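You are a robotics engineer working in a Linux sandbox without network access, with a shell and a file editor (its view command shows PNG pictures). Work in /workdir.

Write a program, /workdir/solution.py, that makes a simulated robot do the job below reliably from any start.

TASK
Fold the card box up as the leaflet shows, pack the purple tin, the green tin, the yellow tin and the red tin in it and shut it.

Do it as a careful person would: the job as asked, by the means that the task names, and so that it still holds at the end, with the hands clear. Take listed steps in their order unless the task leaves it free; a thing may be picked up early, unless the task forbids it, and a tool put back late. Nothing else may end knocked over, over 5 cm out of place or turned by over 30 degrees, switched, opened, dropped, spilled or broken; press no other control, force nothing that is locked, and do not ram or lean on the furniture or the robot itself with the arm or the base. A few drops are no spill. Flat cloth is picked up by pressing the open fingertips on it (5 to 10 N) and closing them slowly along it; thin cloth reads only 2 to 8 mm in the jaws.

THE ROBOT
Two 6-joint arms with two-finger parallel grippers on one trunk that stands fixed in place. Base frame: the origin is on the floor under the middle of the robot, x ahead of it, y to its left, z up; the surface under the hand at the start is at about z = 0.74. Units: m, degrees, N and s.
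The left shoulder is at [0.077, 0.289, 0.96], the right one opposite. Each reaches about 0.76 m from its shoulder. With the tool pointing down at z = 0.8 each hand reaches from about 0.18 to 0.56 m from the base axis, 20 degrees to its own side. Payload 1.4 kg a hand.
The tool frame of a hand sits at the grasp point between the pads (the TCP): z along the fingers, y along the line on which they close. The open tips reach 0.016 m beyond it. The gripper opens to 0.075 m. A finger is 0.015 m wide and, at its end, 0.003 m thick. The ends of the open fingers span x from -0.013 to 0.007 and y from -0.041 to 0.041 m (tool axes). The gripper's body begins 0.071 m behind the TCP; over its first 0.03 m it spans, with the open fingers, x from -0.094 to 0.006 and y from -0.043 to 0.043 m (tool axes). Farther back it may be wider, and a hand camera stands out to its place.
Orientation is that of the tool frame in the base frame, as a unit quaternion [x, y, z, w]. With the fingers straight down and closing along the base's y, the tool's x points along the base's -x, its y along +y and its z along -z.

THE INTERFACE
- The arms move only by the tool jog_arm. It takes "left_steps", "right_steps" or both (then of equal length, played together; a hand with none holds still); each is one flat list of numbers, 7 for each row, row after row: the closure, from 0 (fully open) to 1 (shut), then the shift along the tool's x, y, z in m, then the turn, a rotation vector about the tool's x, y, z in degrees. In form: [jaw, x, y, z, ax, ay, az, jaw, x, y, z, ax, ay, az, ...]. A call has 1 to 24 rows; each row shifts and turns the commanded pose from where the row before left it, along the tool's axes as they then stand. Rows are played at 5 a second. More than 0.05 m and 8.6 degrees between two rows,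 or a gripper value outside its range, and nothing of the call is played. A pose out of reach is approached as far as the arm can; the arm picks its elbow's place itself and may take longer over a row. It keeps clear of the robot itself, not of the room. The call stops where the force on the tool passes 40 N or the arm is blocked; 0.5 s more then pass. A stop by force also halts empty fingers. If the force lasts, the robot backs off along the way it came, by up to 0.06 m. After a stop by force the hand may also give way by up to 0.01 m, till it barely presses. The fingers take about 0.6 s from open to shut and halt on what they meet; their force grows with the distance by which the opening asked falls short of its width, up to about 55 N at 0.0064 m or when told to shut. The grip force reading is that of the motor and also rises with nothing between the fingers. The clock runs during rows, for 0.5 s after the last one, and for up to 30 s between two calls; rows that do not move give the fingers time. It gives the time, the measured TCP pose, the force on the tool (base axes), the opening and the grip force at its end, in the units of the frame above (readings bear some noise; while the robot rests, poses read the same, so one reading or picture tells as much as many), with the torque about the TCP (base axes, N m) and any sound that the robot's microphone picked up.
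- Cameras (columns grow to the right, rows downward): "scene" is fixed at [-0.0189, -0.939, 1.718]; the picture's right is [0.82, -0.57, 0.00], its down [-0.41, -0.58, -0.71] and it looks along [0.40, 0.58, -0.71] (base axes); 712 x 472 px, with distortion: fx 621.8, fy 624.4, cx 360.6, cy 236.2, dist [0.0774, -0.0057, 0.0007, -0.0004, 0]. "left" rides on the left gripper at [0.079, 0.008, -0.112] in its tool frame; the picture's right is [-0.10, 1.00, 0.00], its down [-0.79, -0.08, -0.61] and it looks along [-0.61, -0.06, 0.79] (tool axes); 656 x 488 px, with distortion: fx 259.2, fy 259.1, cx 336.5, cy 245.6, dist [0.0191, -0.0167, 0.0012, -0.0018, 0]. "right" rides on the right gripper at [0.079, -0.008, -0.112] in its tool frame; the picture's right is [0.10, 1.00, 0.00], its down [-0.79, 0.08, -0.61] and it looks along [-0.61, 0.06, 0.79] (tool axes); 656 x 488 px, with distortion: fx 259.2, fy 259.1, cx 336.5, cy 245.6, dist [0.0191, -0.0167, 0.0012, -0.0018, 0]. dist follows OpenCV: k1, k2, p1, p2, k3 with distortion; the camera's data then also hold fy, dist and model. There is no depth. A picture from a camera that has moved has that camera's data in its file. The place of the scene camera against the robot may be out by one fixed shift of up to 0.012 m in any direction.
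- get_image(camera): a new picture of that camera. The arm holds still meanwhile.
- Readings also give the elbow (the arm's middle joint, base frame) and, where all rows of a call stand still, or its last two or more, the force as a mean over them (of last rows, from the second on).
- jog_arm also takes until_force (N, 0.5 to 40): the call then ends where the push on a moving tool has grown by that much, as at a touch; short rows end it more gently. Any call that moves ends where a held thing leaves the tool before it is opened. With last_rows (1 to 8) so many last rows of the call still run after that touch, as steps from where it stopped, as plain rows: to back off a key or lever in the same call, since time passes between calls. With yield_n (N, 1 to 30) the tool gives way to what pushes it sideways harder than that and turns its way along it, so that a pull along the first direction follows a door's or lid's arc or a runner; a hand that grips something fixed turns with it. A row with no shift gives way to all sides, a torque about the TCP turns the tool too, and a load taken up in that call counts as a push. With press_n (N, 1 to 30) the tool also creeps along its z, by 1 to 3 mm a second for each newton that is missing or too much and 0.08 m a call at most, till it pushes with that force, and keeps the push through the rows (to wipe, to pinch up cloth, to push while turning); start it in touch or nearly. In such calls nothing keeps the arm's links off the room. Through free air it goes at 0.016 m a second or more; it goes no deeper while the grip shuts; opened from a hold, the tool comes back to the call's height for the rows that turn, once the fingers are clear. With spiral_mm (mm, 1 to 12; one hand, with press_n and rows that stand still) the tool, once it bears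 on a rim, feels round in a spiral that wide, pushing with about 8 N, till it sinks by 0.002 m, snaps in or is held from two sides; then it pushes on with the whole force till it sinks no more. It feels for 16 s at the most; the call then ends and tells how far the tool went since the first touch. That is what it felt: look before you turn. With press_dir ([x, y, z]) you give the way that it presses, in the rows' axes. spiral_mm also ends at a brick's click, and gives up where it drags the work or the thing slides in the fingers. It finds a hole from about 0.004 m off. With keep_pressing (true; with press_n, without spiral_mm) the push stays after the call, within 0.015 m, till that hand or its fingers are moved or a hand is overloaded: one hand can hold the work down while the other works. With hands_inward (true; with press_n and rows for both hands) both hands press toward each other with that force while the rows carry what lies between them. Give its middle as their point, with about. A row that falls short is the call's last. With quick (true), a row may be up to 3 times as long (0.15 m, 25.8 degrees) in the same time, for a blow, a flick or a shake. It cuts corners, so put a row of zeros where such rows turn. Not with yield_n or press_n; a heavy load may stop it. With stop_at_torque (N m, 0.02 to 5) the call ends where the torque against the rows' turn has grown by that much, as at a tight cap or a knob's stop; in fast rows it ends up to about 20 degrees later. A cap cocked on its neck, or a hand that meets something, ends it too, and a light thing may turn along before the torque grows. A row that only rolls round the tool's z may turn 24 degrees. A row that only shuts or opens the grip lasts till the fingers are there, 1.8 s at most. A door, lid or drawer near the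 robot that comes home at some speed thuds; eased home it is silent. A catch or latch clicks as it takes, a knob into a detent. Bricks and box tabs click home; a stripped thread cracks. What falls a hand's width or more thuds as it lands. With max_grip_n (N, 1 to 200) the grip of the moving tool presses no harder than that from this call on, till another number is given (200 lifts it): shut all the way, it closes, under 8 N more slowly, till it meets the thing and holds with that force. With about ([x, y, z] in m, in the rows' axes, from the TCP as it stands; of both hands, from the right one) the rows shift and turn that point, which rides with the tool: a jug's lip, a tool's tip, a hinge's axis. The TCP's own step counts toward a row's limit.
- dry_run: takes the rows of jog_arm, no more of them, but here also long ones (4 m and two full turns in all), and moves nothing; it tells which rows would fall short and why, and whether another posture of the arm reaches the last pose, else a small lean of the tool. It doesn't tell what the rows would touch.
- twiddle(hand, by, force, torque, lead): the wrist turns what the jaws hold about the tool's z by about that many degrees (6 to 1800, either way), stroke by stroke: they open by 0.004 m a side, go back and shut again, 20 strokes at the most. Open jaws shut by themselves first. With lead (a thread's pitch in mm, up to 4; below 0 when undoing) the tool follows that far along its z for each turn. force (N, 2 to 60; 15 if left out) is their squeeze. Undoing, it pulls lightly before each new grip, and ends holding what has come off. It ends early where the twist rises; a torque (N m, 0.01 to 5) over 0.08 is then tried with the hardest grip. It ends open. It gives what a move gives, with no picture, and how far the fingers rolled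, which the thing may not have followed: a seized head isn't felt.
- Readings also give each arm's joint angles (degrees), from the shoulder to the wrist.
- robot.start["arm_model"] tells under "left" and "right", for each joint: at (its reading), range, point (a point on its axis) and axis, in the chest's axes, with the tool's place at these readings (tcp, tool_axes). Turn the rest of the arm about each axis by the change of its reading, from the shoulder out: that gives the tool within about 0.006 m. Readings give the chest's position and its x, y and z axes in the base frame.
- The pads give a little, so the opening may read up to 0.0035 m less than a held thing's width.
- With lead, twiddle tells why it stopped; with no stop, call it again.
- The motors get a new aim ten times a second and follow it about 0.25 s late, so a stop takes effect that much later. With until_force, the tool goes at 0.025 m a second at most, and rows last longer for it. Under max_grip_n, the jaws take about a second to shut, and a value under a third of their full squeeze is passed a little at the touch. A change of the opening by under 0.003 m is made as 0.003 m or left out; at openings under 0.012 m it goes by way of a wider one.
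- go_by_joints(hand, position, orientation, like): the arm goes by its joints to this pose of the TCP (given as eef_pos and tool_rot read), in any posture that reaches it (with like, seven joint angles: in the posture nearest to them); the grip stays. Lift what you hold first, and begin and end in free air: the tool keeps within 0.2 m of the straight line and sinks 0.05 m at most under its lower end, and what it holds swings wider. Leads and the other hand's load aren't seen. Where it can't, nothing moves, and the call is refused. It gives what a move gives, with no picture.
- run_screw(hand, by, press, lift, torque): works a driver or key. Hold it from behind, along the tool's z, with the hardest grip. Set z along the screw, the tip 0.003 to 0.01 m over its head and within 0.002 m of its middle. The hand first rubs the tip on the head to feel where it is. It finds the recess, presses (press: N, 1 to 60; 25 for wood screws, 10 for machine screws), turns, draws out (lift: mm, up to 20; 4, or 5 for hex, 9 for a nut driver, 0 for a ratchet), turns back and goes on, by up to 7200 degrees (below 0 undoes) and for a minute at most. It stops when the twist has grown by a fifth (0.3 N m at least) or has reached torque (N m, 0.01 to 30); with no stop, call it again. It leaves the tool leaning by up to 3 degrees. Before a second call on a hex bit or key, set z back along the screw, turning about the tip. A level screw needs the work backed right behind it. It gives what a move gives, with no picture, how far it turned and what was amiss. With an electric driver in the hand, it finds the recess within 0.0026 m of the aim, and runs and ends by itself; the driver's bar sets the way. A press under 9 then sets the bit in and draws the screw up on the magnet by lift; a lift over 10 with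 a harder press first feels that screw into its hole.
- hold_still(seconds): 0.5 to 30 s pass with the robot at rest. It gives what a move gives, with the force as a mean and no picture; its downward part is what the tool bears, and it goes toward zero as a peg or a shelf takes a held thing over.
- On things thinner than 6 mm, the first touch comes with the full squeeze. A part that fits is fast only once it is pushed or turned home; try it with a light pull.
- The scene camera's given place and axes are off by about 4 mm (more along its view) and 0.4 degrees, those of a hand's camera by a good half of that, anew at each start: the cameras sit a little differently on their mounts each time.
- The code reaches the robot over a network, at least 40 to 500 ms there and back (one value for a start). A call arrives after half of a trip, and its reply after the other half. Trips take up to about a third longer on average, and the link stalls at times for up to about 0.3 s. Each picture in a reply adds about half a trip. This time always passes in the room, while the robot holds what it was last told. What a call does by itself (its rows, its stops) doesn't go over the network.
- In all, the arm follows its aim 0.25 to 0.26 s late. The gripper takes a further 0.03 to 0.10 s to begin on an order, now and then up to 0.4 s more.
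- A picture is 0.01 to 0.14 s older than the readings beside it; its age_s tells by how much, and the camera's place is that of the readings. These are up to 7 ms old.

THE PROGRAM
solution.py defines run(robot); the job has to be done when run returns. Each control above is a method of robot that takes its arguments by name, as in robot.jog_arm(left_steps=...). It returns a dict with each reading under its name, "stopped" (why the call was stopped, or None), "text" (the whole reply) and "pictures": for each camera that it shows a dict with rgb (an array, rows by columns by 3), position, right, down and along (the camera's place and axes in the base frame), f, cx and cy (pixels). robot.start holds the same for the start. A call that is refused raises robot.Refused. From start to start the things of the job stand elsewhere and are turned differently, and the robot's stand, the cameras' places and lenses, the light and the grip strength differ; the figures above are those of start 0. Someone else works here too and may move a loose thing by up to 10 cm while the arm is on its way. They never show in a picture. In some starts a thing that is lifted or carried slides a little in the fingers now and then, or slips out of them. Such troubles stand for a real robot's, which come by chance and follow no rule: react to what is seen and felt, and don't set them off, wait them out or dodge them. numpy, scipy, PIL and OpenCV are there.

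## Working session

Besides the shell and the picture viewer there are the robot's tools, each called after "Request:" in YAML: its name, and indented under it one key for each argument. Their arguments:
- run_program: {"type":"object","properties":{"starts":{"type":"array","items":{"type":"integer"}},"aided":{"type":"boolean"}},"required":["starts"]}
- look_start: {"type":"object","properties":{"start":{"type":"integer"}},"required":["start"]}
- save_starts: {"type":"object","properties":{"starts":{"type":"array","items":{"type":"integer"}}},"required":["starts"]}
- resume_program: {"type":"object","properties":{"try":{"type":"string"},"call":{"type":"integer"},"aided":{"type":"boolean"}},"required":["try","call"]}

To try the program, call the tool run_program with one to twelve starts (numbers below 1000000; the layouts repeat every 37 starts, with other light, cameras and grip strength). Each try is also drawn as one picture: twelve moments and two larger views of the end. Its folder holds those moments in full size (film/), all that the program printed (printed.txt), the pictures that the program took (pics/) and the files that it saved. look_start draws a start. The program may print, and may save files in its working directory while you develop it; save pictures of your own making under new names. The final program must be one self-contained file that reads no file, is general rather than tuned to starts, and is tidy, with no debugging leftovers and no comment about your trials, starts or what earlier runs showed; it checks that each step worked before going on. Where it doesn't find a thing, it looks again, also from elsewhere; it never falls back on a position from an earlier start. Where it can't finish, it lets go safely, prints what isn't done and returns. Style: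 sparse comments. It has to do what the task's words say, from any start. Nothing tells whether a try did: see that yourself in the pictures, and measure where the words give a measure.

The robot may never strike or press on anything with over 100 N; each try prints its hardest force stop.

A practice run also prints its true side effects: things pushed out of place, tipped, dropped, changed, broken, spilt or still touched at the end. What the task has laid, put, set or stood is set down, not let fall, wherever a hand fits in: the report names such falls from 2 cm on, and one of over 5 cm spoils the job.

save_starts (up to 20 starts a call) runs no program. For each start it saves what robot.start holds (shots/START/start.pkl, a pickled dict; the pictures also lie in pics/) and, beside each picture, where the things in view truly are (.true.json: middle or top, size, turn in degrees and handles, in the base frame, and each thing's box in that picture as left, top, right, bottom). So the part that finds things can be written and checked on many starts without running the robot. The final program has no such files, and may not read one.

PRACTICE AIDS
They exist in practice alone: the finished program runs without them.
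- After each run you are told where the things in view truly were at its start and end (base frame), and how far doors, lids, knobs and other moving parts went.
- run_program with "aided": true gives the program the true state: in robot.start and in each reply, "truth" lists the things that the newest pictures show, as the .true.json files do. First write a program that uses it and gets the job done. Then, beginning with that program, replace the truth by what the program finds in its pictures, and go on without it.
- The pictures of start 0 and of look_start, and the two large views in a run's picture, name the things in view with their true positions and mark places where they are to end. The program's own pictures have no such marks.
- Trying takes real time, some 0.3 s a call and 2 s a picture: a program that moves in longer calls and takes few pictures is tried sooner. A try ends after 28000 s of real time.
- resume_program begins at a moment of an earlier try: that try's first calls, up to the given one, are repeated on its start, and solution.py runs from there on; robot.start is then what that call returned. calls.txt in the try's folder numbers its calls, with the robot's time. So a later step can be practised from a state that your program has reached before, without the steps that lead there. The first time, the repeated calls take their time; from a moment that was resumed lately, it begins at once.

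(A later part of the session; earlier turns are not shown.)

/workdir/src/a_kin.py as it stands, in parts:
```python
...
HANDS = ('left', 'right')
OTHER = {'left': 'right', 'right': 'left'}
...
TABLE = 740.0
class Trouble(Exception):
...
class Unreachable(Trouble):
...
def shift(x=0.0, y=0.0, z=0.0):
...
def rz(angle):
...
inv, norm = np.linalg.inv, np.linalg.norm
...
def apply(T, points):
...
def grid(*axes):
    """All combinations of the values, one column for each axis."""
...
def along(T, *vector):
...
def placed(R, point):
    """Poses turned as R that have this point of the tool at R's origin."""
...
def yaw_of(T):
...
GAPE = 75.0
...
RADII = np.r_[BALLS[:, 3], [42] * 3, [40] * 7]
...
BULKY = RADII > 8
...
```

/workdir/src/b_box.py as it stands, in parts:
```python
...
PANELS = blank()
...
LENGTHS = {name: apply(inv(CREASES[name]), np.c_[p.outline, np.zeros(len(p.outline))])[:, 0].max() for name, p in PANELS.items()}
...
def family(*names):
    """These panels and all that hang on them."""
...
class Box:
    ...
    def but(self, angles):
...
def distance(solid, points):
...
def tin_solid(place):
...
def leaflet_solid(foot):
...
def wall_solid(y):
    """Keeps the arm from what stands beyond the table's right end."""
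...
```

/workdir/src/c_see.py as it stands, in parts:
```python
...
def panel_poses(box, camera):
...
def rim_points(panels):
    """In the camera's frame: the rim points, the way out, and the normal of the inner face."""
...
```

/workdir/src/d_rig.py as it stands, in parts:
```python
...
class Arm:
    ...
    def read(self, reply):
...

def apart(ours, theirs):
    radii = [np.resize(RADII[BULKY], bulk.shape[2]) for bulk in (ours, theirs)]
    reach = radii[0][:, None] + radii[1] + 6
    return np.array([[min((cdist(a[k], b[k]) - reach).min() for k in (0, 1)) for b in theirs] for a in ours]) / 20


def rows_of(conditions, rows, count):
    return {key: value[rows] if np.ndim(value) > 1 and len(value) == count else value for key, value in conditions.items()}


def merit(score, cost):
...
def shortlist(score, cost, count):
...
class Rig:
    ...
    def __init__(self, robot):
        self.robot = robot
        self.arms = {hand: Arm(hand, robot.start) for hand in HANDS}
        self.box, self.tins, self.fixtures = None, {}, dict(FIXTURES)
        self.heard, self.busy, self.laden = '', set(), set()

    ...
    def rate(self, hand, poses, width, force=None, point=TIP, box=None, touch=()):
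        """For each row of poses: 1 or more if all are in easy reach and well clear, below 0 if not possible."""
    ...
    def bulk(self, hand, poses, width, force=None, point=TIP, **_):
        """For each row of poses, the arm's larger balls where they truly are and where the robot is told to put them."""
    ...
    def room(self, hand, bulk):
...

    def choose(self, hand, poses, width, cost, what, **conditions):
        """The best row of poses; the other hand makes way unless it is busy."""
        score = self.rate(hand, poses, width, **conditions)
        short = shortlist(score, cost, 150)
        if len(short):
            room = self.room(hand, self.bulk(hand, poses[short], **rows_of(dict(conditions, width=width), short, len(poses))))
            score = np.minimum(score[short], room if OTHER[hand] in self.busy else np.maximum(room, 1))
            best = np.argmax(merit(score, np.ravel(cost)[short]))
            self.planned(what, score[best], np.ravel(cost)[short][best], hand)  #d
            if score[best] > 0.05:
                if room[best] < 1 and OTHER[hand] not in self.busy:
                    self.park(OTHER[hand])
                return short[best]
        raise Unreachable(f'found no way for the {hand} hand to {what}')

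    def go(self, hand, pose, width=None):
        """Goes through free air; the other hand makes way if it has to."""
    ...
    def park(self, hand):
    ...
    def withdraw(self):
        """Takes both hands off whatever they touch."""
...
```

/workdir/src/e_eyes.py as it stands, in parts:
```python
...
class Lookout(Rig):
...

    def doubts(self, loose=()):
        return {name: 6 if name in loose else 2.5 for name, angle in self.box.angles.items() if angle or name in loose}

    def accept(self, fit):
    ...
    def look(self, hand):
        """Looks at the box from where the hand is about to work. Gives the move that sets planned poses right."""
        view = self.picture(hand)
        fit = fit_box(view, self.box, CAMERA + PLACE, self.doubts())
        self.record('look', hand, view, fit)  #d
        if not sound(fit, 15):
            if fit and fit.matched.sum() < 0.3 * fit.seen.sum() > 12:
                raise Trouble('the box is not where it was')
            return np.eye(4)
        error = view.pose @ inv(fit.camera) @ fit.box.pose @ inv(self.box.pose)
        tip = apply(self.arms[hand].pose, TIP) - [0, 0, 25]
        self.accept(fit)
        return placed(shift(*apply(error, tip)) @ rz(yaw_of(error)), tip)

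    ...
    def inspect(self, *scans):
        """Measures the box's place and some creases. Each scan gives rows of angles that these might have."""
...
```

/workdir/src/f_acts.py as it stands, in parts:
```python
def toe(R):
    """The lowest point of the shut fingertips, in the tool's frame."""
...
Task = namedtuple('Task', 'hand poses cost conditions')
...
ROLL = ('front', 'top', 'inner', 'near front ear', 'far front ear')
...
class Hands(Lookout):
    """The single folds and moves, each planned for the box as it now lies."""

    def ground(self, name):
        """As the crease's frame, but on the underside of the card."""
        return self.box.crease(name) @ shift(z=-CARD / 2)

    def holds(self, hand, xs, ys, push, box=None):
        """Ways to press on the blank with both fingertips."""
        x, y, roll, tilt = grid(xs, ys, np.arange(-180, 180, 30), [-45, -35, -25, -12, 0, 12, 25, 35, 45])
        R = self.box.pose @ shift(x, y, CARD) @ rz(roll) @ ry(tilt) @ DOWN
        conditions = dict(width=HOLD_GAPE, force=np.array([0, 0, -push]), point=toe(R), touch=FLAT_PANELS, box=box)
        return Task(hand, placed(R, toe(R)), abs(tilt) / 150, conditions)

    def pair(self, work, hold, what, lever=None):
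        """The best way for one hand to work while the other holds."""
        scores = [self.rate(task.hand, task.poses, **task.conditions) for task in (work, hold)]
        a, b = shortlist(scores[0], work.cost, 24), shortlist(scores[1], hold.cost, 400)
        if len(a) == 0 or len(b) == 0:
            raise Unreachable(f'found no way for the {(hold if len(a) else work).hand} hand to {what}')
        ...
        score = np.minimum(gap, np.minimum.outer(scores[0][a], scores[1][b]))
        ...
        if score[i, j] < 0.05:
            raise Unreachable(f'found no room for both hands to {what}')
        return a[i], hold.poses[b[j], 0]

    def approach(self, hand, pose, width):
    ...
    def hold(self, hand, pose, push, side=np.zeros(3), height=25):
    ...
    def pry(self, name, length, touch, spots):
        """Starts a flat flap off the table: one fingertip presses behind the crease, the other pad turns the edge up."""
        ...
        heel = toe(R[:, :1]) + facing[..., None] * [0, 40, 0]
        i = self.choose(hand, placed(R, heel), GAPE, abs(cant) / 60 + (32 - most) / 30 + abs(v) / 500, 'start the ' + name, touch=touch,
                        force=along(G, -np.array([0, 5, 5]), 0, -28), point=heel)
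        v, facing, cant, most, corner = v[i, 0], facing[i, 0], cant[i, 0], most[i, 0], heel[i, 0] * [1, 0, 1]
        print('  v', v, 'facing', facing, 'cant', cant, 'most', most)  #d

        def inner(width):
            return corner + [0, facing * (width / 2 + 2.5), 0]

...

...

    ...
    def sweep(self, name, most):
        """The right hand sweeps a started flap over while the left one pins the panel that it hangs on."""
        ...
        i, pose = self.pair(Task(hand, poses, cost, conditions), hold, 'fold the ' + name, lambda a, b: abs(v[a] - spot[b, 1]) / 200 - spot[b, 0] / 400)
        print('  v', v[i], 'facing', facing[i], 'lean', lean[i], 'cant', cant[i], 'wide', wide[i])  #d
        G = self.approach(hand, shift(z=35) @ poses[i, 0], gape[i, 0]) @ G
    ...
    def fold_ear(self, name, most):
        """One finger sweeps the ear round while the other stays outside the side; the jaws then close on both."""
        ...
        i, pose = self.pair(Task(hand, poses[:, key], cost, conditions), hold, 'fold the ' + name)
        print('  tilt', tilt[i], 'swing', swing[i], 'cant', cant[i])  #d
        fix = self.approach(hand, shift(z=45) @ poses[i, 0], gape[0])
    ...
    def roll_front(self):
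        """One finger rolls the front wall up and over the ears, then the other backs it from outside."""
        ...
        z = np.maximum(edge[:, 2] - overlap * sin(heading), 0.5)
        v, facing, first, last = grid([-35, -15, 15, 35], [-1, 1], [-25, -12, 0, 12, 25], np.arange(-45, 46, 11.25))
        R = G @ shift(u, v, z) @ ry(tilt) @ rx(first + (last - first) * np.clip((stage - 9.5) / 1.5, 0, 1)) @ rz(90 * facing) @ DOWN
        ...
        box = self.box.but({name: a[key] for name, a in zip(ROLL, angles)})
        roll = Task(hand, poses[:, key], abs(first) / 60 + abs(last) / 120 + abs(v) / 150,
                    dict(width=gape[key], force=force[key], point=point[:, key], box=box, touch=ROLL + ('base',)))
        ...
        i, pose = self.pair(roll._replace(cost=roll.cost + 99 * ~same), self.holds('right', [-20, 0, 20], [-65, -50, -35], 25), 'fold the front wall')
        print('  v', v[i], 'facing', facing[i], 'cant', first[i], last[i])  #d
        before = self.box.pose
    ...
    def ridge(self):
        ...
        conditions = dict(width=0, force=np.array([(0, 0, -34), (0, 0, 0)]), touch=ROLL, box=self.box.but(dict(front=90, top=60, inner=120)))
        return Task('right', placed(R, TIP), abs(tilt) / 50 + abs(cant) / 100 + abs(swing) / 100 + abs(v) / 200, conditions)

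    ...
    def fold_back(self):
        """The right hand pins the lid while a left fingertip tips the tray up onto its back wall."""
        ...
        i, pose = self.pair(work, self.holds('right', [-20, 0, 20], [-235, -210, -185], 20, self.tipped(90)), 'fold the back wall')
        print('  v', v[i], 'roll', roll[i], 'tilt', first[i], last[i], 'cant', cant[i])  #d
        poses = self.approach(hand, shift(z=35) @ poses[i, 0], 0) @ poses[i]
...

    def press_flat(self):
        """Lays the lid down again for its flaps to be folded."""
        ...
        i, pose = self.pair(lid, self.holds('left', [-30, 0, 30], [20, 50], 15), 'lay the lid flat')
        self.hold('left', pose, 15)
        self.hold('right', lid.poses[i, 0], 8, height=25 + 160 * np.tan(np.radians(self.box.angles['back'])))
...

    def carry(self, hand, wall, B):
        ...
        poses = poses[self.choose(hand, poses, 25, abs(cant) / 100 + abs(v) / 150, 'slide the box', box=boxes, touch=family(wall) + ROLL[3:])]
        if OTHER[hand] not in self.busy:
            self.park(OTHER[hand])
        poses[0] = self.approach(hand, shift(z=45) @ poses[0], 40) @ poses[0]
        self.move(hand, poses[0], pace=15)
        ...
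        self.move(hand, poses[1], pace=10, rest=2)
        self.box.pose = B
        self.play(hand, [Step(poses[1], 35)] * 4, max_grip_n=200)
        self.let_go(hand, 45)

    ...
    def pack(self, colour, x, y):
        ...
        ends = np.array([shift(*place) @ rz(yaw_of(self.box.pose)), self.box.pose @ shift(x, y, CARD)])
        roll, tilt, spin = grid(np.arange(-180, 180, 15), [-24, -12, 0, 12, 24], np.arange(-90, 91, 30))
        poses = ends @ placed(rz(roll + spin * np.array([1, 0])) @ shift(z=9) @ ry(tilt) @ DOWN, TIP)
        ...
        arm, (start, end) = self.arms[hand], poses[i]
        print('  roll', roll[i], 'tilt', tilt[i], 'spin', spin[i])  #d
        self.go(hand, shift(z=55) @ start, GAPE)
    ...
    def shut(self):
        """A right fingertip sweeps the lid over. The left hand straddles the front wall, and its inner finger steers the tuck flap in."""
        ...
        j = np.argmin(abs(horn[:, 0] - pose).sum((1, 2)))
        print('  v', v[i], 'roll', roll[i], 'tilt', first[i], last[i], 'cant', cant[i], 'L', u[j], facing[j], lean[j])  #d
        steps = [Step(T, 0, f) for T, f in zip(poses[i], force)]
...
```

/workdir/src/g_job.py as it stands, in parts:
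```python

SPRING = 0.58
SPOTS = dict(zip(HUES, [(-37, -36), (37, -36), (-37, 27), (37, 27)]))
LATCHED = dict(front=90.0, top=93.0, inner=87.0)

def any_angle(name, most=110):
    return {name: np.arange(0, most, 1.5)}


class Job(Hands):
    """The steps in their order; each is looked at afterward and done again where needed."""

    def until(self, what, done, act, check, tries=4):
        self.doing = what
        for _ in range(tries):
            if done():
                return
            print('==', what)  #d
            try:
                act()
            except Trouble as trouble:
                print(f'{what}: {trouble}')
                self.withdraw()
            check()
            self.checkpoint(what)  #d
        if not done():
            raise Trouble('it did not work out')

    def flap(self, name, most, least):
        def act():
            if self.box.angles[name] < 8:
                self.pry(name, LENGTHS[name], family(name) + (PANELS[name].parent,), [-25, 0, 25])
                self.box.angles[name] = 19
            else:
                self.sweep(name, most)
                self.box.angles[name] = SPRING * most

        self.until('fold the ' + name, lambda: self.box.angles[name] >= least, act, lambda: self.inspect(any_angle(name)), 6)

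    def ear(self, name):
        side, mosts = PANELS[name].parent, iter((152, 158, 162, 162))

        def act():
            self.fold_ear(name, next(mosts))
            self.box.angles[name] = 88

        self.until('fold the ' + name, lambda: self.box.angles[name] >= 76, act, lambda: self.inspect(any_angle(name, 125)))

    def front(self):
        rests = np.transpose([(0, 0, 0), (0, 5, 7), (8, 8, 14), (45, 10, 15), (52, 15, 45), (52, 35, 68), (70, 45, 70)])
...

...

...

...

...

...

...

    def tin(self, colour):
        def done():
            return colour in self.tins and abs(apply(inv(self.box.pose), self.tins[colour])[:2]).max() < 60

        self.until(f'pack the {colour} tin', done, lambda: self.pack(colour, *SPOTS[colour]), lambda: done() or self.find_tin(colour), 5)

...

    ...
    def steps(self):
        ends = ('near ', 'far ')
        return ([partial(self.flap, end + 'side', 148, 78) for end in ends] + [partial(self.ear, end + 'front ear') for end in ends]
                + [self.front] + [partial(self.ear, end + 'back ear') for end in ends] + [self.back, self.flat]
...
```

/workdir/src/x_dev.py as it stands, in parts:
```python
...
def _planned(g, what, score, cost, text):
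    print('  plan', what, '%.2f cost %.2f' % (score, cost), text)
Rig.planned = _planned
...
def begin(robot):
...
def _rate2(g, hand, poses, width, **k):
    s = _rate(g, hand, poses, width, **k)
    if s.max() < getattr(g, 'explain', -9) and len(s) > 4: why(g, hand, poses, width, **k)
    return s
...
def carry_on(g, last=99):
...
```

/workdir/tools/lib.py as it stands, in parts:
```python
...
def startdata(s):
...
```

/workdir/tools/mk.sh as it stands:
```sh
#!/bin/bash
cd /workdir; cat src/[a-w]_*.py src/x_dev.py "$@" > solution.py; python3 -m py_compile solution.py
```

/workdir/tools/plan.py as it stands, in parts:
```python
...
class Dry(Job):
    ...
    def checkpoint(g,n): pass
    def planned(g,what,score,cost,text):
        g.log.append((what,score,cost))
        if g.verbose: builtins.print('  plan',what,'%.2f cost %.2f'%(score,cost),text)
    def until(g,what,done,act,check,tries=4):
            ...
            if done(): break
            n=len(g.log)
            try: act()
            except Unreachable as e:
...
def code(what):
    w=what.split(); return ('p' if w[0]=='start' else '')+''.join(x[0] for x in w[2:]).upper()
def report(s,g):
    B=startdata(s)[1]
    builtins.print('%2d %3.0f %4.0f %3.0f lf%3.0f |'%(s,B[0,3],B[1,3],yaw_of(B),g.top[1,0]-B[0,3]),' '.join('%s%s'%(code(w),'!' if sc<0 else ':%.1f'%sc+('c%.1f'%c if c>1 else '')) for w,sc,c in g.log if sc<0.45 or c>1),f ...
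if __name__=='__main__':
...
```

View /workdir/tmp/m.png

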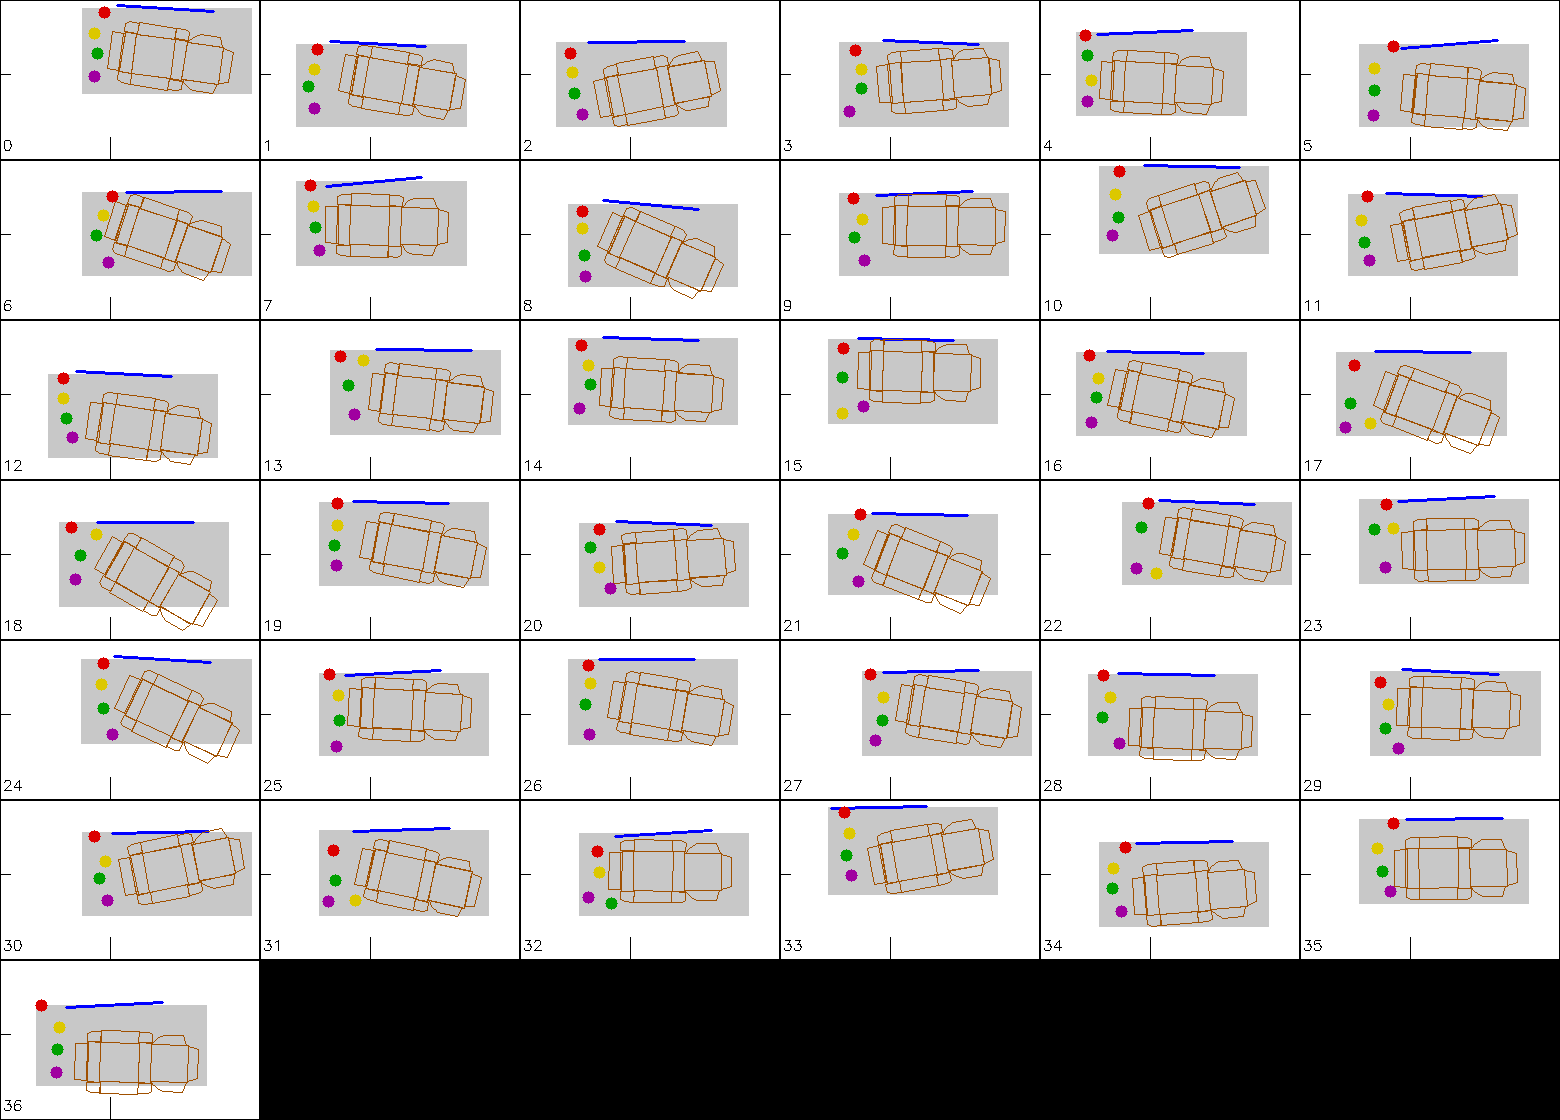

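```bash
cd /workdir
mkdir -p src/old/v3; cp src/*.py src/old/v3/
python3 - <<'EOF'
import re
p='/workdir/src/f_acts.py'; s=open(p).read()
s=s.replace('''    """The single folds and moves, each planned for the box as it now lies."""''','''    """The single folds and moves. Each is planned for the box as it now lies, yields, and is carried out when resumed."""''')
s=s.replace("""        print('  v', v, 'facing', facing, 'cant', cant, 'most', most)  #d
""","""        yield
        print('  v', v, 'facing', facing, 'cant', cant, 'most', most)  #d
""")
for a in ("        print('  v', v[i], 'facing', facing[i], 'lean'","        print('  tilt', tilt[i], 'swing'","        print('  v', v[i], 'facing', facing[i], 'cant', first","        print('  v', v[i], 'roll', roll[i], 'tilt', first[i], last[i], 'cant', cant[i])  #d","        self.hold('left', pose, 15)","        print('  roll', roll[i]","        print('  v', v[i], 'roll', roll[i], 'tilt', first[i], last[i], 'cant', cant[i], 'L'"):
    assert s.count(a)==1,a
    s=s.replace(a,"        yield\n"+a)
s=s.replace("""        if OTHER[hand] not in self.busy:
            self.park(OTHER[hand])
        poses[0]""","""        yield
        self.park(OTHER[hand])
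        poses[0]""")
s=s.replace("""            raise Unreachable(f'found no room for both hands to {what}')
""","""            raise Unreachable(f'found no room for both hands to {what}')
        self.merits.append(merit(score, cost)[i, j])
""")
open(p,'w').write(s)
p='/workdir/src/d_rig.py'; s=open(p).read()
a=s.index('    def choose('); b=s.index('    def go(')
s=s[:a]+'''    def choose(self, hand, poses, width, cost, what, **conditions):
        """The best row of poses."""
        score, cost = self.rate(hand, poses, width, **conditions), np.ravel(cost)
        if OTHER[hand] in self.busy:
            score = np.minimum(score, self.room(hand, self.bulk(hand, poses, width, **conditions)))
        best = np.argmax(merit(score, cost))
        self.planned(what, score[best], cost[best], hand)  #d
        if score[best] < 0.05:
            raise Unreachable(f'found no way for the {hand} hand to {what}')
        self.merits.append(merit(score, cost)[best])
        return best

'''+s[b:]
s=s.replace("self.heard, self.busy, self.laden = '', set(), set()","self.heard, self.busy, self.laden, self.merits = '', set(), set(), []")
open(p,'w').write(s)
EOF
cat > tools/maps.py <<'EOF'
"""python3 tools/maps.py ACT [yaws]: merit of an act over box x (rows) and y (columns)."""
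exec(open('/workdir/tools/lib.py').read())
import builtins
print=lambda *a,**k:None
S={'near side':86,'far side':86}; FE=S|{'near front ear':88,'far front ear':88}; F={k:90 for k in FE}|LATCHED; T=F|{'near back ear':88,'far back ear':88}; W=T|{'near wing':100,'far wing':100}; K=W|{'tuck':64,'back':29}
ACTS=dict(pNS=({},lambda g:g.pry('near side',LENGTHS['near side'],family('near side')+('base',),[-25,0,25])),
 pFS=({},lambda g:g.pry('far side',LENGTHS['far side'],family('far side')+('base',),[-25,0,25])),
 NS=({'near side':19},lambda g:g.sweep('near side',148)),FS=({'far side':19},lambda g:g.sweep('far side',148)),
 NFE=(S,lambda g:g.fold_ear('near front ear',152)),FFE=(S|{'near front ear':88},lambda g:g.fold_ear('far front ear',152)),
 pF=(FE,lambda g:g.pry('top',60,ROLL[:3],[-47,-15,0,15,47])),F=(FE|dict(top=6,inner=6),lambda g:g.roll_front()),
 NBE=(F,lambda g:g.fold_ear('near back ear',152)),FBE=(F|{'near back ear':88},lambda g:g.fold_ear('far back ear',152)),
 B=(T,lambda g:g.fold_back()),flat=(T|{'back':29},lambda g:g.press_flat()),
 pNW=(T,lambda g:g.pry('near wing',LENGTHS['near wing'],('near wing','lid'),[-25,0,25])),pFW=(T,lambda g:g.pry('far wing',LENGTHS['far wing'],('far wing','lid'),[-25,0,25])),
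 NW=(T|{'near wing':19},lambda g:g.sweep('near wing',174)),FW=(T|{'near wing':100,'far wing':19},lambda g:g.sweep('far wing',174)),
 pT=(W,lambda g:g.pry('tuck',LENGTHS['tuck'],('tuck','lid'),[-25,0,25])),TK=(W|{'tuck':19},lambda g:g.sweep('tuck',112)),
 B2=(W|{'tuck':64},lambda g:g.fold_back()),L=(K,lambda g:g.shut()))
def job(x,y,yaw,angles,lf=200):
    g=Job(type('R',(),{'start':ST})); g.box=Box(shift(x,y,TABLE)@rz(yaw),dict(angles)); g.fixtures.update(leaflet=leaflet_solid(shift(x+lf,y-80,TABLE)),wall=wall_solid(min(y-480,-443))); return g
ST=startdata(1)[0]
def value(act,x,y,yaw):
    g=job(x,y,yaw,ACTS[act][0])
    try: next(ACTS[act][1](g)); return min(g.merits)
    except Unreachable: return None
if __name__=='__main__':
    XS,YS=range(470,289,-30),range(80,-241,-40)
    if sys.argv[1]=='why':
        print=builtins.print; Job.explain=9
        value(sys.argv[2],*map(float,sys.argv[3:6])); sys.exit()
    for act in sys.argv[1].split(','):
        yaws=[int(a) for a in sys.argv[2:]] or [-15,0,15]; t=time.time()
        out=[]
        for x in XS:
            out.append('%d '%x+'|'.join(''.join('.' if v is None else 'x' if v<-1 else '-' if v<0 else str(min(int(v*10),9)) for v in [value(act,x,y,yaw) for y in YS]) for yaw in yaws))
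        builtins.print(act,'y 80..-240 yaws',yaws,'%.1fs'%((time.time()-t)/len(XS)/len(YS)/len(yaws))); builtins.print('\n'.join(out),flush=True)
EOF
export OMP_NUM_THREADS=1; (python3 tools/maps.py pNS,pFS,NS,FS,NFE,FFE,pF,F,NBE,FBE > tmp/map1.txt 2>&1 &); python3 tools/maps.py NW,FW,TK,L,B,pNW,pFW,pT,flat > tmp/map2.txt 2>&1 & sleep 400; cat tmp/map1.txt tmp/map2.txt
```

```text
pNS y 80..-240 yaws [-15, 0, 15] 0.0s
470 889999999|688999999|568999999
440 899999999|889999999|689999999
410 999999999|899999999|799999999
380 999999999|999999999|888999999
350 999999999|668997544|-03344449
320 .-2334444|.-----00-|......111
290 .........|.........|.........
pFS y 80..-240 yaws [-15, 0, 15] 0.0s
470 ...788999|....-1231|.........
440 .78899999|.01999999|......999
410 889999999|.-8899999|...599999
380 899999999|289999999|.19999999
350 999999999|899999999|289999999
320 999999999|999999999|899999999
290 999999999|999999999|999999999
NS y 80..-240 yaws [-15, 0, 15] 0.7s
470 566642224|664335555|577777665
440 655566324|654546665|577777766
410 655555335|555566766|557777776
380 655554233|775556776|667887776
350 0------x.|---x-----|--6656555
320 .........|.........|.--------
290 .........|.........|.........
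FS y 80..-240 yaws [-15, 0, 15] 0.8s
470 ----03664|..x--0000|...xxxx--
440 -01336766|x--034555|..xx-0000
410 134566777|--2466666|.x--01555
380 345546877|--2456666|---245555
350 555556877|223445666|-04454555
320 566555677|444445555|025565443
290 677645666|444554444|224555542
NW y 80..-240 yaws [-15, 0, 15] 0.4s
470 ---0-....|5530.....|5530.....
440 ---40-...|66530....|6543.....
410 ---1--...|66553....|66543....
380 .........|666540...|66554-...
350 .........|443320...|766543...
320 .........|xxxxxxx..|776554...
290 .........|.........|6664421..
FW y 80..-240 yaws [-15, 0, 15] 0.4s
470 45554....|----.....|.........
440 055551...|33310....|xx.......
410 055554...|54410....|xx.......
380 145554...|433420...|--x......
350 1454441..|533441...|---......
320 1444432..|2014422..|---......
290 -344443..|2004442..|---......
TK y 80..-240 yaws [-15, 0, 15] 0.2s
470 99874....|9864.....|8742.....
440 999851...|99863....|9864.....
410 999864...|99975....|99865....
380 999974...|999963...|99986-...
350 5554420..|999985...|999965...
320 000----..|9999963..|999986...
290 -------..|9988875..|9999964..
L y 80..-240 yaws [-15, 0, 15] 0.3s
470 743100--.|92222----|8310--...
440 963220---|922221--x|97321--..
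410 942222---|922220--.|975322--.
380 822211---|92221--x.|9862222-x
350 1221--x--|92220--..|97652222-
320 3220-...-|9222--...|76433000-
290 221-.....|8221-x...|43110----
B y 80..-240 yaws [-15, 0, 15] 0.8s
470 9999995..|999995...|99996-...
440 9999997-.|9999973..|999985...
410 99999984.|9999995x.|999996...
380 99999996.|9999996-.|9999983..
350 99999997.|99999982.|9999999..
320 99999997.|99999994.|9999998..
290 99999998.|99999992.|9999994..
pNW y 80..-240 yaws [-15, 0, 15] 0.0s
470 999999999|999999999|899999988
440 999999999|999999999|999999999
410 999999997|999999999|999999999
380 986444221|999999999|999999999
350 ------...|998547999|999999999
320 .........|443211119|999999999
290 .........|.........|999999999
```

```bash
cd /workdir; sleep 200; tail -n +33 tmp/map1.txt; tail -n +49 tmp/map2.txt; export OMP_NUM_THREADS=1; python3 tools/maps.py why L 410 0 0; python3 tools/maps.py why L 410 -80 0;  python3 tools/maps.py why NW 440 -80 0; python3 tools/maps.py why FW 440 -40 5; python3 tools/maps.py why FS 440 -40 0
```

```text
NFE y 80..-240 yaws [-15, 0, 15] 0.8s
470 999999999|999999999|999999999
440 999999999|999999999|999999999
410 999999999|999999999|999999999
380 999999999|999999999|777777777
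350 999999999|999999999|---------
320 999999999|---------|.........
290 034444444|.........|.........
FFE y 80..-240 yaws [-15, 0, 15] 0.7s
470 55553....|99999873.|999999998
440 8887540..|999999973|999999999
410 88888753.|999999997|999999999
380 888888862|999999999|999999999
350 888888885|999999999|999999999
320 777888998|999999999|999999999
290 877788999|999999999|999999999
pF y 80..-240 yaws [-15, 0, 15] 0.0s
470 --------.|--------.|---------
440 ---------|---------|---------
410 ---------|---------|---------
380 ---------|---------|---------
350 ---------|---------|---------
320 ---------|---------|---------
290 ---------|---------|---------
pFW y 80..-240 yaws [-15, 0, 15] 0.0s
470 999999999|999999999|.......x-
440 999999999|999999999|....27777
410 999999999|999999999|..8888886
380 999999999|999999999|588888885
350 999999999|999999999|888888874
320 999999999|999999999|888888873
290 999999889|999999999|888888872
pT y 80..-240 yaws [-15, 0, 15] 0.0s
470 999999999|999999999|999999998
440 999999999|999999999|999999999
410 777777777|999999999|999999999
380 112466777|999999999|999999999
350 011111111|999999977|999999999
320 .........|777777777|999999999
290 .........|111111111|999999777
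flat y 80..-240 yaws [-15, 0, 15] 0.2s
470 999999982|999999962|999999962
440 999999982|999999972|999999992
410 999999997|999999996|999999999
380 999999998|999999999|999999999
350 999999999|999999999|999999999
320 999999999|999999999|999999999
290 999999999|999999999|999999999
  why right tuck[1]=0.65 wall[0]=0.92 lid[4]=1.02
  why left table[0]=2.37 base[0]=2.38 near side[0]=2.87
  plan shut the lid 0.58 cost 0.43 work 0.58 hold 1.50 gap 1.02
  why right wall[0]=0.57 far wing[4]=0.58 tuck[1]=0.61
  why left table[0]=2.37 base[0]=2.38 near side[0]=2.62
  plan shut the lid 0.57 cost 0.43 work 0.57 hold 1.50 gap 1.02
  why right back[3]=3.26 j6[2]=3.29 near back ear[3]=3.40
  why left near back ear[0]=0.87 reach[0]=1.09 far back ear[0]=1.14
  plan fold the near wing 0.72 cost 0.83 work 1.50 hold 0.87 gap 0.72
  why right leaflet[0]=2.57 far back ear[1]=2.66 far side[3]=3.12
  why left near back ear[0]=0.84 far back ear[0]=0.84 base[0]=1.34
  plan fold the far wing 0.58 cost 1.46 work 1.34 hold 0.59 gap 0.58
  why right leaflet[0]=2.57 reach[0]=2.71 far side[2]=2.97
  why left near side[0]=3.71 top[0]=3.77 front[0]=3.77
  plan fold the far side 0.66 cost 0.71 work 0.66 hold 1.50 gap 0.88
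```

```bash
cd /workdir; python3 - <<'EOF'
p='/workdir/src/g_job.py'; s=open(p).read()
a=s.index('class Job(Hands):'); b=s.index('    def front(self):')
s=s[:a]+'''class Job(Hands):
    """The steps in their order; each is looked at afterward and done again where needed."""

    def until(self, what, done, act, check, tries=4):
        self.doing = what
        for _ in range(tries):
            if done():
                return
            print('==', what)  #d
            try:
                self.arrange(act)
                list(act())
            except Trouble as trouble:
                print(f'{what}: {trouble}')
                self.withdraw()
            check()
            self.checkpoint(what)  #d
        if not done():
            raise Trouble('it did not work out')

    def prospect(self, act, box):
        """How well the act could be done if the box lay so."""
        real, self.box, self.merits = self.box, box, []
        self.quiet = True  #d
        try:
            next(act())
            return min(self.merits)
        except Unreachable:
            return -np.inf
        finally:
            self.box = real
            self.quiet = False  #d

    def free_places(self):
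        """Poses to which the box can slide without meeting anything, the handiest first."""
        x, y, yaw = (a[:, 0] for a in grid(np.arange(300, 480, 10), np.arange(-260, 100, 12), np.arange(-20, 21, 5)))
        poses = shift(x, y, TABLE) @ rz(yaw)
        order = np.argsort(unhandy(poses))
        poses = poses[order[self.on_table(apply(poses[order], np.c_[PANELS['base'].outline, [0] * 4]), -12).all(-1)]]
        rim = rim_points(panel_poses(self.box, self.box.pose))[0][::2]
        solids = [(self.fixtures['leaflet'], 22)] + [(tin_solid(place), 14) for colour, place in self.tins.items() if not self.packed(colour)]
        start = apply(self.box.pose, rim)
        for solid, margin in solids:
            need = min(margin, distance(solid, start).min() - 2)
            for share in (1, 0.7, 0.4):
                poses = poses[distance(solid, start + share * (apply(poses, rim) - start)).min(-1) > (margin if share == 1 else need)]
        return poses

    def arrange(self, act):
        """Slides the box if the act would go much better elsewhere."""
        walls = [name for name in ('near side', 'far side') if self.box.angles[name] > 60] + ['front'] * (self.box.angles['top'] > 75)
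        here = self.prospect(act, self.box)
        if here > 0.1 or not walls:
            return
        poses, best, slide = self.free_places(), here + 0.3 - unhandy(self.box.pose), None
        for _ in range(14):
            if len(poses) == 0 or best > 0.5 - unhandy(poses[0]):
                break
            pose, poses = poses[0], poses[unhandy(poses, poses[0]) > 0.13]
            value = min(self.prospect(act, Box(pose, self.box.angles)), 0.5) - unhandy(pose)
            if value > best:
                slides = {partial(self.carry, hand, wall, pose) for hand in HANDS for wall in walls}
                merits = {option: self.prospect(option, self.box) for option in slides}
                if max(merits.values()) > 0:
                    best, slide = value, max(merits, key=merits.get)
        print('  arrange %.2f -> %.2f' % (here, best), slide and (*slide.args[:2], slide.args[2][:2, 3], round(yaw_of(slide.args[2]))))  #d
        if slide:
            list(slide())
            self.inspect()

    def flap(self, name, most, least):
        def act():
            if self.box.angles[name] < 8:
                yield from self.pry(name, LENGTHS[name], family(name) + (PANELS[name].parent,), [-25, 0, 25])
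                self.box.angles[name] = STARTED
            else:
                yield from self.sweep(name, most)
                self.box.angles[name] = SPRING * most

        self.until('fold the ' + name, lambda: self.box.angles[name] >= least, act, lambda: self.inspect(any_angle(name)), 6)

    def sides(self):
        """The easier one comes first, since the box can be slid by it."""
        def ease(name):
            return self.box.angles[name] + self.prospect(partial(self.sweep, name, 148), self.box.but({name: STARTED}))

        for name in sorted(('near side', 'far side'), key=ease, reverse=True):
            self.flap(name, 148, 78)

    def ear(self, name):
        mosts = [152, 158, 162, 162, 162]

        def act():
            yield from self.fold_ear(name, mosts[0])
            self.box.angles[name] = 88
            del mosts[0]

        self.until('fold the ' + name, lambda: self.box.angles[name] >= 76, act, lambda: self.inspect(any_angle(name, 125)))

'''+s[b:]
for n in ('pry(\'top\'','roll_front()','fold_back()','press_flat()','shut()'): s=s.replace('    self.'+n,'    yield from self.'+n)
s=s.replace('''        def done():
            return colour in self.tins and abs(apply(inv(self.box.pose), self.tins[colour])[:2]).max() < 60

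''','''        done = partial(self.packed, colour)
''')
s=s.replace('''    def tin(self, colour):''','''    def packed(self, colour):
        return colour in self.tins and abs(apply(inv(self.box.pose), self.tins[colour])[:2]).max() < 60

    def tin(self, colour):''')
s=s.replace("[partial(self.flap, end + 'side', 148, 78) for end in ends] +","[self.sides] +")
s=s.replace("SPRING = 0.58\n","SPRING, STARTED = 0.58, 19.0\nHANDIEST = shift(395, 30, TABLE) @ rz(-3)\n")
s=s.replace('''def any_angle(''','''def unhandy(poses, wanted=HANDIEST):
    off = poses[..., :2, 3] - wanted[:2, 3]
    return norm([off[..., 0] / 200, off[..., 1] / 300, (yaw_of(poses) - yaw_of(wanted)) / 60], axis=0)


def any_angle(''')
open(p,'w').write(s)

p='/workdir/src/f_acts.py'; s=open(p).read()
s=s.replace("return Task(hand, placed(R, toe(R)), abs(tilt) / 150, conditions)","return Task(hand, placed(R, toe(R)), abs(tilt) / 150 + 20 * ~self.on_table(R[..., :3, 3], 25), conditions)")
s=s.replace("[-45, -35, -25, -12, 0, 12, 25, 35, 45])","[-55, -45, -35, -25, -12, 0, 12, 25, 35, 45, 55])")
s=s.replace("""        i = self.choose(hand, placed(R, heel), GAPE, abs(cant) / 60 + (32 - most) / 30 + abs(v) / 500, 'start the ' + name, touch=touch,
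                        force=along(G, -np.array([0, 5, 5]), 0, -28), point=heel)""","""        cost = abs(cant) / 60 + (32 - most) / 30 + abs(v) / 500 + 20 * ~self.on_table((G @ shift(length, v))[..., :3, 3], 16)
        i = self.choose(hand, placed(R, heel), GAPE, cost, 'start the ' + name, touch=touch, force=along(G, -np.array([0, 5, 5]), 0, -28), point=heel)""")
s=s.replace("        self.box.pose = B\n","""        self.tins.update({colour: apply(B @ inv(self.box.pose), place) for colour, place in self.tins.items() if self.packed(colour)})
        self.box.pose = B
""")
s=s.replace("[-24, -12, 0, 12, 24], np.arange(-90, 91, 30))","[-36, -24, -12, 0, 12, 24, 36], np.arange(-90, 91, 30))")
open(p,'w').write(s)

p='/workdir/src/e_eyes.py'; s=open(p).read()
s=s.replace('''    def doubts(self''','''    def on_table(self, points, margin):
        return ((points[..., :2] > self.top[0] + margin) & (points[..., :2] < self.top[1] + [99, -margin])).all(-1)

    def doubts(self''')
s=s.replace("""        self.accept(fit)
        return placed(""","""        self.box.pose = fit.box.pose
        return placed(""")
open(p,'w').write(s)

p='/workdir/src/x_dev.py'; s=open(p).read()
s=s.replace("    print('  plan', what,","    if not getattr(g, 'quiet', 0): print('  plan', what,")
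s=s.replace("if s.max() < getattr(g, 'explain', -9) and len(s) > 4","if s.max() < getattr(g, 'explain', -9) and len(s) > 4 and not getattr(g, 'quiet', 0)")
open(p,'w').write(s)

p='/workdir/tools/plan.py'; s=open(p).read()
s=s.replace("        g.log.append((what,score,cost))\n","        if getattr(g,'quiet',0): return\n        g.log.append((what,score,cost))\n")
s=s.replace("""            n=len(g.log)
            try: act()""","""            B=g.box.pose; n=len(g.log); g.arrange(act)
            if g.box.pose is not B: g.log[n:]=[('-> %.0f,%.0f,%.0f'%(*g.box.pose[:2,3],yaw_of(g.box.pose)),-2,0)]
            n=len(g.log)
            try: list(act())""")
s=s.replace("    w=what.split(); return","    if what[0]=='-': return what.replace(' ','')\n    w=what.split(); return")
s=s.replace("'!' if sc<0 else","'' if sc==-2 else '!' if sc<0 else").replace("if sc<0.45 or c>1)","if sc<0.3 or c>1.6)")
open(p,'w').write(s)
p='/workdir/tools/maps.py'; s=open(p).read()
s=s.replace("; return g\n","; g.top=np.array([(0,-900),(900,900)]); return g\n")
open(p,'w').write(s)
EOF
tail -n +57 tmp/map1.txt; export OMP_NUM_THREADS=1; time python3 tools/plan.py 22 12
```

```text
F y 80..-240 yaws [-15, 0, 15] 1.5s
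470 ....xx--x|.....---x|....----.
440 ..-------|....-----|.....---.
410 .xxx--0--|....x-03-|....x.-3x
380 .xx--11-1|..-x---20|..x-----x
350 xx---1110|.....----|........x
320 .x-------|........x|.........
290 .......xx|.........|.......x.
22 450 -247 -10 lf177 | ->420,-188,-10 ->450,-92,0 ->440,-80,-10 ->360,28,-5
12 255  -97  -8 lf233 | ->360,-56,-10 ->340,-56,-5 ->340,-104,-15 ->370,28,-10 ->350,28,-5 NW:0.1c10.4 ->370,-20,-10 PT:0.1 ->380,28,-5
real	2m17.293s
user	2m8.847s
sys	0m2.668s
```

```bash
cd /workdir; export OMP_NUM_THREADS=1; for p in "400 -40 0" "400 -160 0" "400 -120 -10" "350 -60 -10" "450 -160 -5"; do echo "== $p"; python3 tools/maps.py why F $p; done; python3 tools/maps.py why pF 400 -40 0; grep -n "roll_front" -A32 src/old/v1/f_*.py | grep -n "cant\|facing" | head; grep -h "facing\|cant" runs/052*/printed.txt runs/04[5-9]*/printed.txt | head -20
```

```text
== 400 -40 0
  why left inner[10]=2.26 top[10]=2.27 table[0]=2.39
  why left near side[0]=2.44 near front ear[0]=2.44 far front ear[0]=2.76
  why right j4[1]=3.97 reach[1]=4.07 near side[0]=4.07
  plan press the tabs home -0.51 cost 0.86 work 1.50 hold 1.32 gap -0.51
== 400 -160 0
  why left inner[10]=2.26 top[10]=2.27 table[1]=2.39
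  why left near side[0]=2.44 near front ear[0]=2.44 far front ear[0]=2.76
  why right near side[0]=4.07 top[0]=4.07 inner[0]=4.13
  plan press the tabs home 1.04 cost 1.10 work 1.04 hold 1.07 gap 1.04
  why left inner[10]=2.26 top[10]=2.27 table[1]=2.39
  why right near side[0]=2.38 far side[0]=2.38 near back ear[0]=2.75
  plan fold the front wall 1.04 cost 0.51 work 1.04 hold 1.15 gap 1.44
== 400 -120 -10
  why left inner[10]=2.26 top[10]=2.27 table[0]=2.39
  why left near side[0]=2.44 near front ear[0]=2.44 far front ear[0]=2.76
  why right near side[0]=4.07 top[0]=4.07 inner[0]=4.13
  plan press the tabs home 1.04 cost 1.30 work 1.04 hold 1.45 gap 1.09
  why left inner[10]=2.26 top[10]=2.27 table[0]=2.39
  why right far side[0]=2.38 near side[0]=2.38 far back ear[0]=2.55
  plan fold the front wall 1.04 cost 0.51 work 1.04 hold 1.15 gap 1.18
== 350 -60 -10
  why left inner[10]=2.26 top[10]=2.27 table[0]=2.39
  why left near side[0]=2.44 near front ear[0]=2.44 board[0]=2.49
  why right far side[0]=4.07 top[0]=4.07 inner[0]=4.13
  plan press the tabs home 0.82 cost 1.05 work 1.16 hold 0.95 gap 0.82
  why left inner[10]=2.26 top[10]=2.27 table[0]=2.39
  why right near side[0]=2.38 far side[0]=2.38 near back ear[0]=2.43
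  plan fold the front wall 0.96 cost 0.38 work 1.16 hold 1.36 gap 0.96
== 450 -160 -5
  why left top[10]=2.04 inner[10]=2.08 near front ear[10]=2.23
  why left near front ear[0]=2.23 near side[0]=2.24 far side[0]=2.92
  why right near side[0]=4.07 top[0]=4.07 inner[0]=4.13
  plan press the tabs home 0.98 cost 1.56 work 1.04 hold 1.01 gap 0.98
  why left top[10]=2.04 inner[10]=2.08 near front ear[10]=2.23
  why right far side[0]=2.38 near side[0]=2.38 far back ear[0]=2.75
  plan fold the front wall 1.04 cost 0.71 work 1.04 hold 1.15 gap 1.20
  why left far front ear[2]=0.65 near front ear[2]=1.11 far side[2]=1.56
  plan start the top 0.52 cost 0.70 left
  v [15] facing [-1] cant [0] [-33.75]
  v [15] facing [-1] cant [0] [-33.75]
  v [15] facing [-1] cant [0] [-33.75]
  v [15] facing [-1] cant [0] [-33.75]
```

```bash
cd /workdir; python3 - <<'EOF'
p='/workdir/src/d_rig.py'; s=open(p).read()
a=s.index('def apart('); b=s.index('def rows_of')
s=s[:a]+'''def apart(ours, theirs):
    """The room between each of our ways and each of theirs."""
    radii = [np.resize(RADII[BULKY], bulk.shape[2]) for bulk in (ours, theirs)]
    gaps = [[(cdist(a[k], theirs[:, k].reshape(-1, 3)) - radii[0][:, None]).min(0).reshape(len(theirs), -1) for k in (0, 1)] for a in ours]
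    return ((np.array(gaps) - radii[1]).min((1, 3)) - 6) / 20


'''+s[b:]
open(p,'w').write(s)
p='/workdir/src/f_acts.py'; s=open(p).read()
s=s.replace("a, b = shortlist(scores[0], work.cost, 24), shortlist(scores[1], hold.cost, 400)","a, b = shortlist(scores[0], work.cost, 240 // work.poses.shape[1]), shortlist(scores[1], hold.cost, 600)")
s=s.replace("grid([-35, -15, 15, 35], [-1, 1], [-25, -12, 0, 12, 25], np.arange(-45, 46, 11.25))","grid([-35, -15, 15, 35], [-1, 1], [-25, -12, 0, 12, 25], [-45, -34, -22, 0, 22, 34, 45])")
open(p,'w').write(s)
EOF
pkill -f maps.py; export OMP_NUM_THREADS=1; for p in "400 -40 0" "400 30 -5" "400 -160 0" ; do echo "== $p"; python3 tools/maps.py why F $p | grep plan; done; time python3 tools/maps.py F -10 0
```

```text
== 400 -40 0
  plan press the tabs home 0.76 cost 1.51 work 1.50 hold 0.77 gap 0.76
  plan fold the front wall 1.50 cost 0.55 work 1.50 hold 1.50 gap 2.06
== 400 30 -5
  plan press the tabs home 0.68 cost 1.57 work 1.03 hold 0.70 gap 0.68
  plan fold the front wall 1.03 cost 0.60 work 1.03 hold 1.06 gap 1.44
== 400 -160 0
  plan press the tabs home 1.03 cost 1.11 work 1.03 hold 1.07 gap 1.07
  plan fold the front wall 1.03 cost 0.52 work 1.03 hold 1.15 gap 1.44
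F y 80..-240 yaws [-10, 0] 2.3s
470 x..xx---x|xx.x----x
440 .xx------|xxx------
410 xx-------|xxx---03-
380 x----1111|x----0020
350 xx--0111-|..xx----x
320 xxx------|..xxxxxxx
290 .........|.....xxxx
real	4m47.179s
user	3m52.635s
sys	0m54.080s
```

```bash
cd /workdir; python3 - <<'EOF'
p='/workdir/src/f_acts.py'; s=open(p).read()
s=s.replace("abs(first) / 60 + abs(last) / 120 + abs(v) / 150,","abs(first) / 60 + abs(last) / 250 + abs(v) / 250,")
s=s.replace("abs(tilt) / 50 + abs(cant) / 100 + abs(swing) / 100 + abs(v) / 200, conditions)","abs(tilt) / 80 + abs(cant) / 250 + abs(swing) / 150 + abs(v) / 400, conditions)")
open(p,'w').write(s)
EOF
cat > tmp/r.py <<'EOF'
def run(robot):
    g = begin(robot); carry_on(g)
EOF
tools/mk.sh tmp/r.py; export OMP_NUM_THREADS=1; (nohup python3 tools/plan.py 0 2 5 6 8 9 10 15 18 24 27 30 33 34 36 1 3 4 7 11 13 14 16 17 19 20 21 23 25 26 28 29 31 32 35 > tmp/plan_all.txt 2>&1 &)
```

```text
(no output)
```

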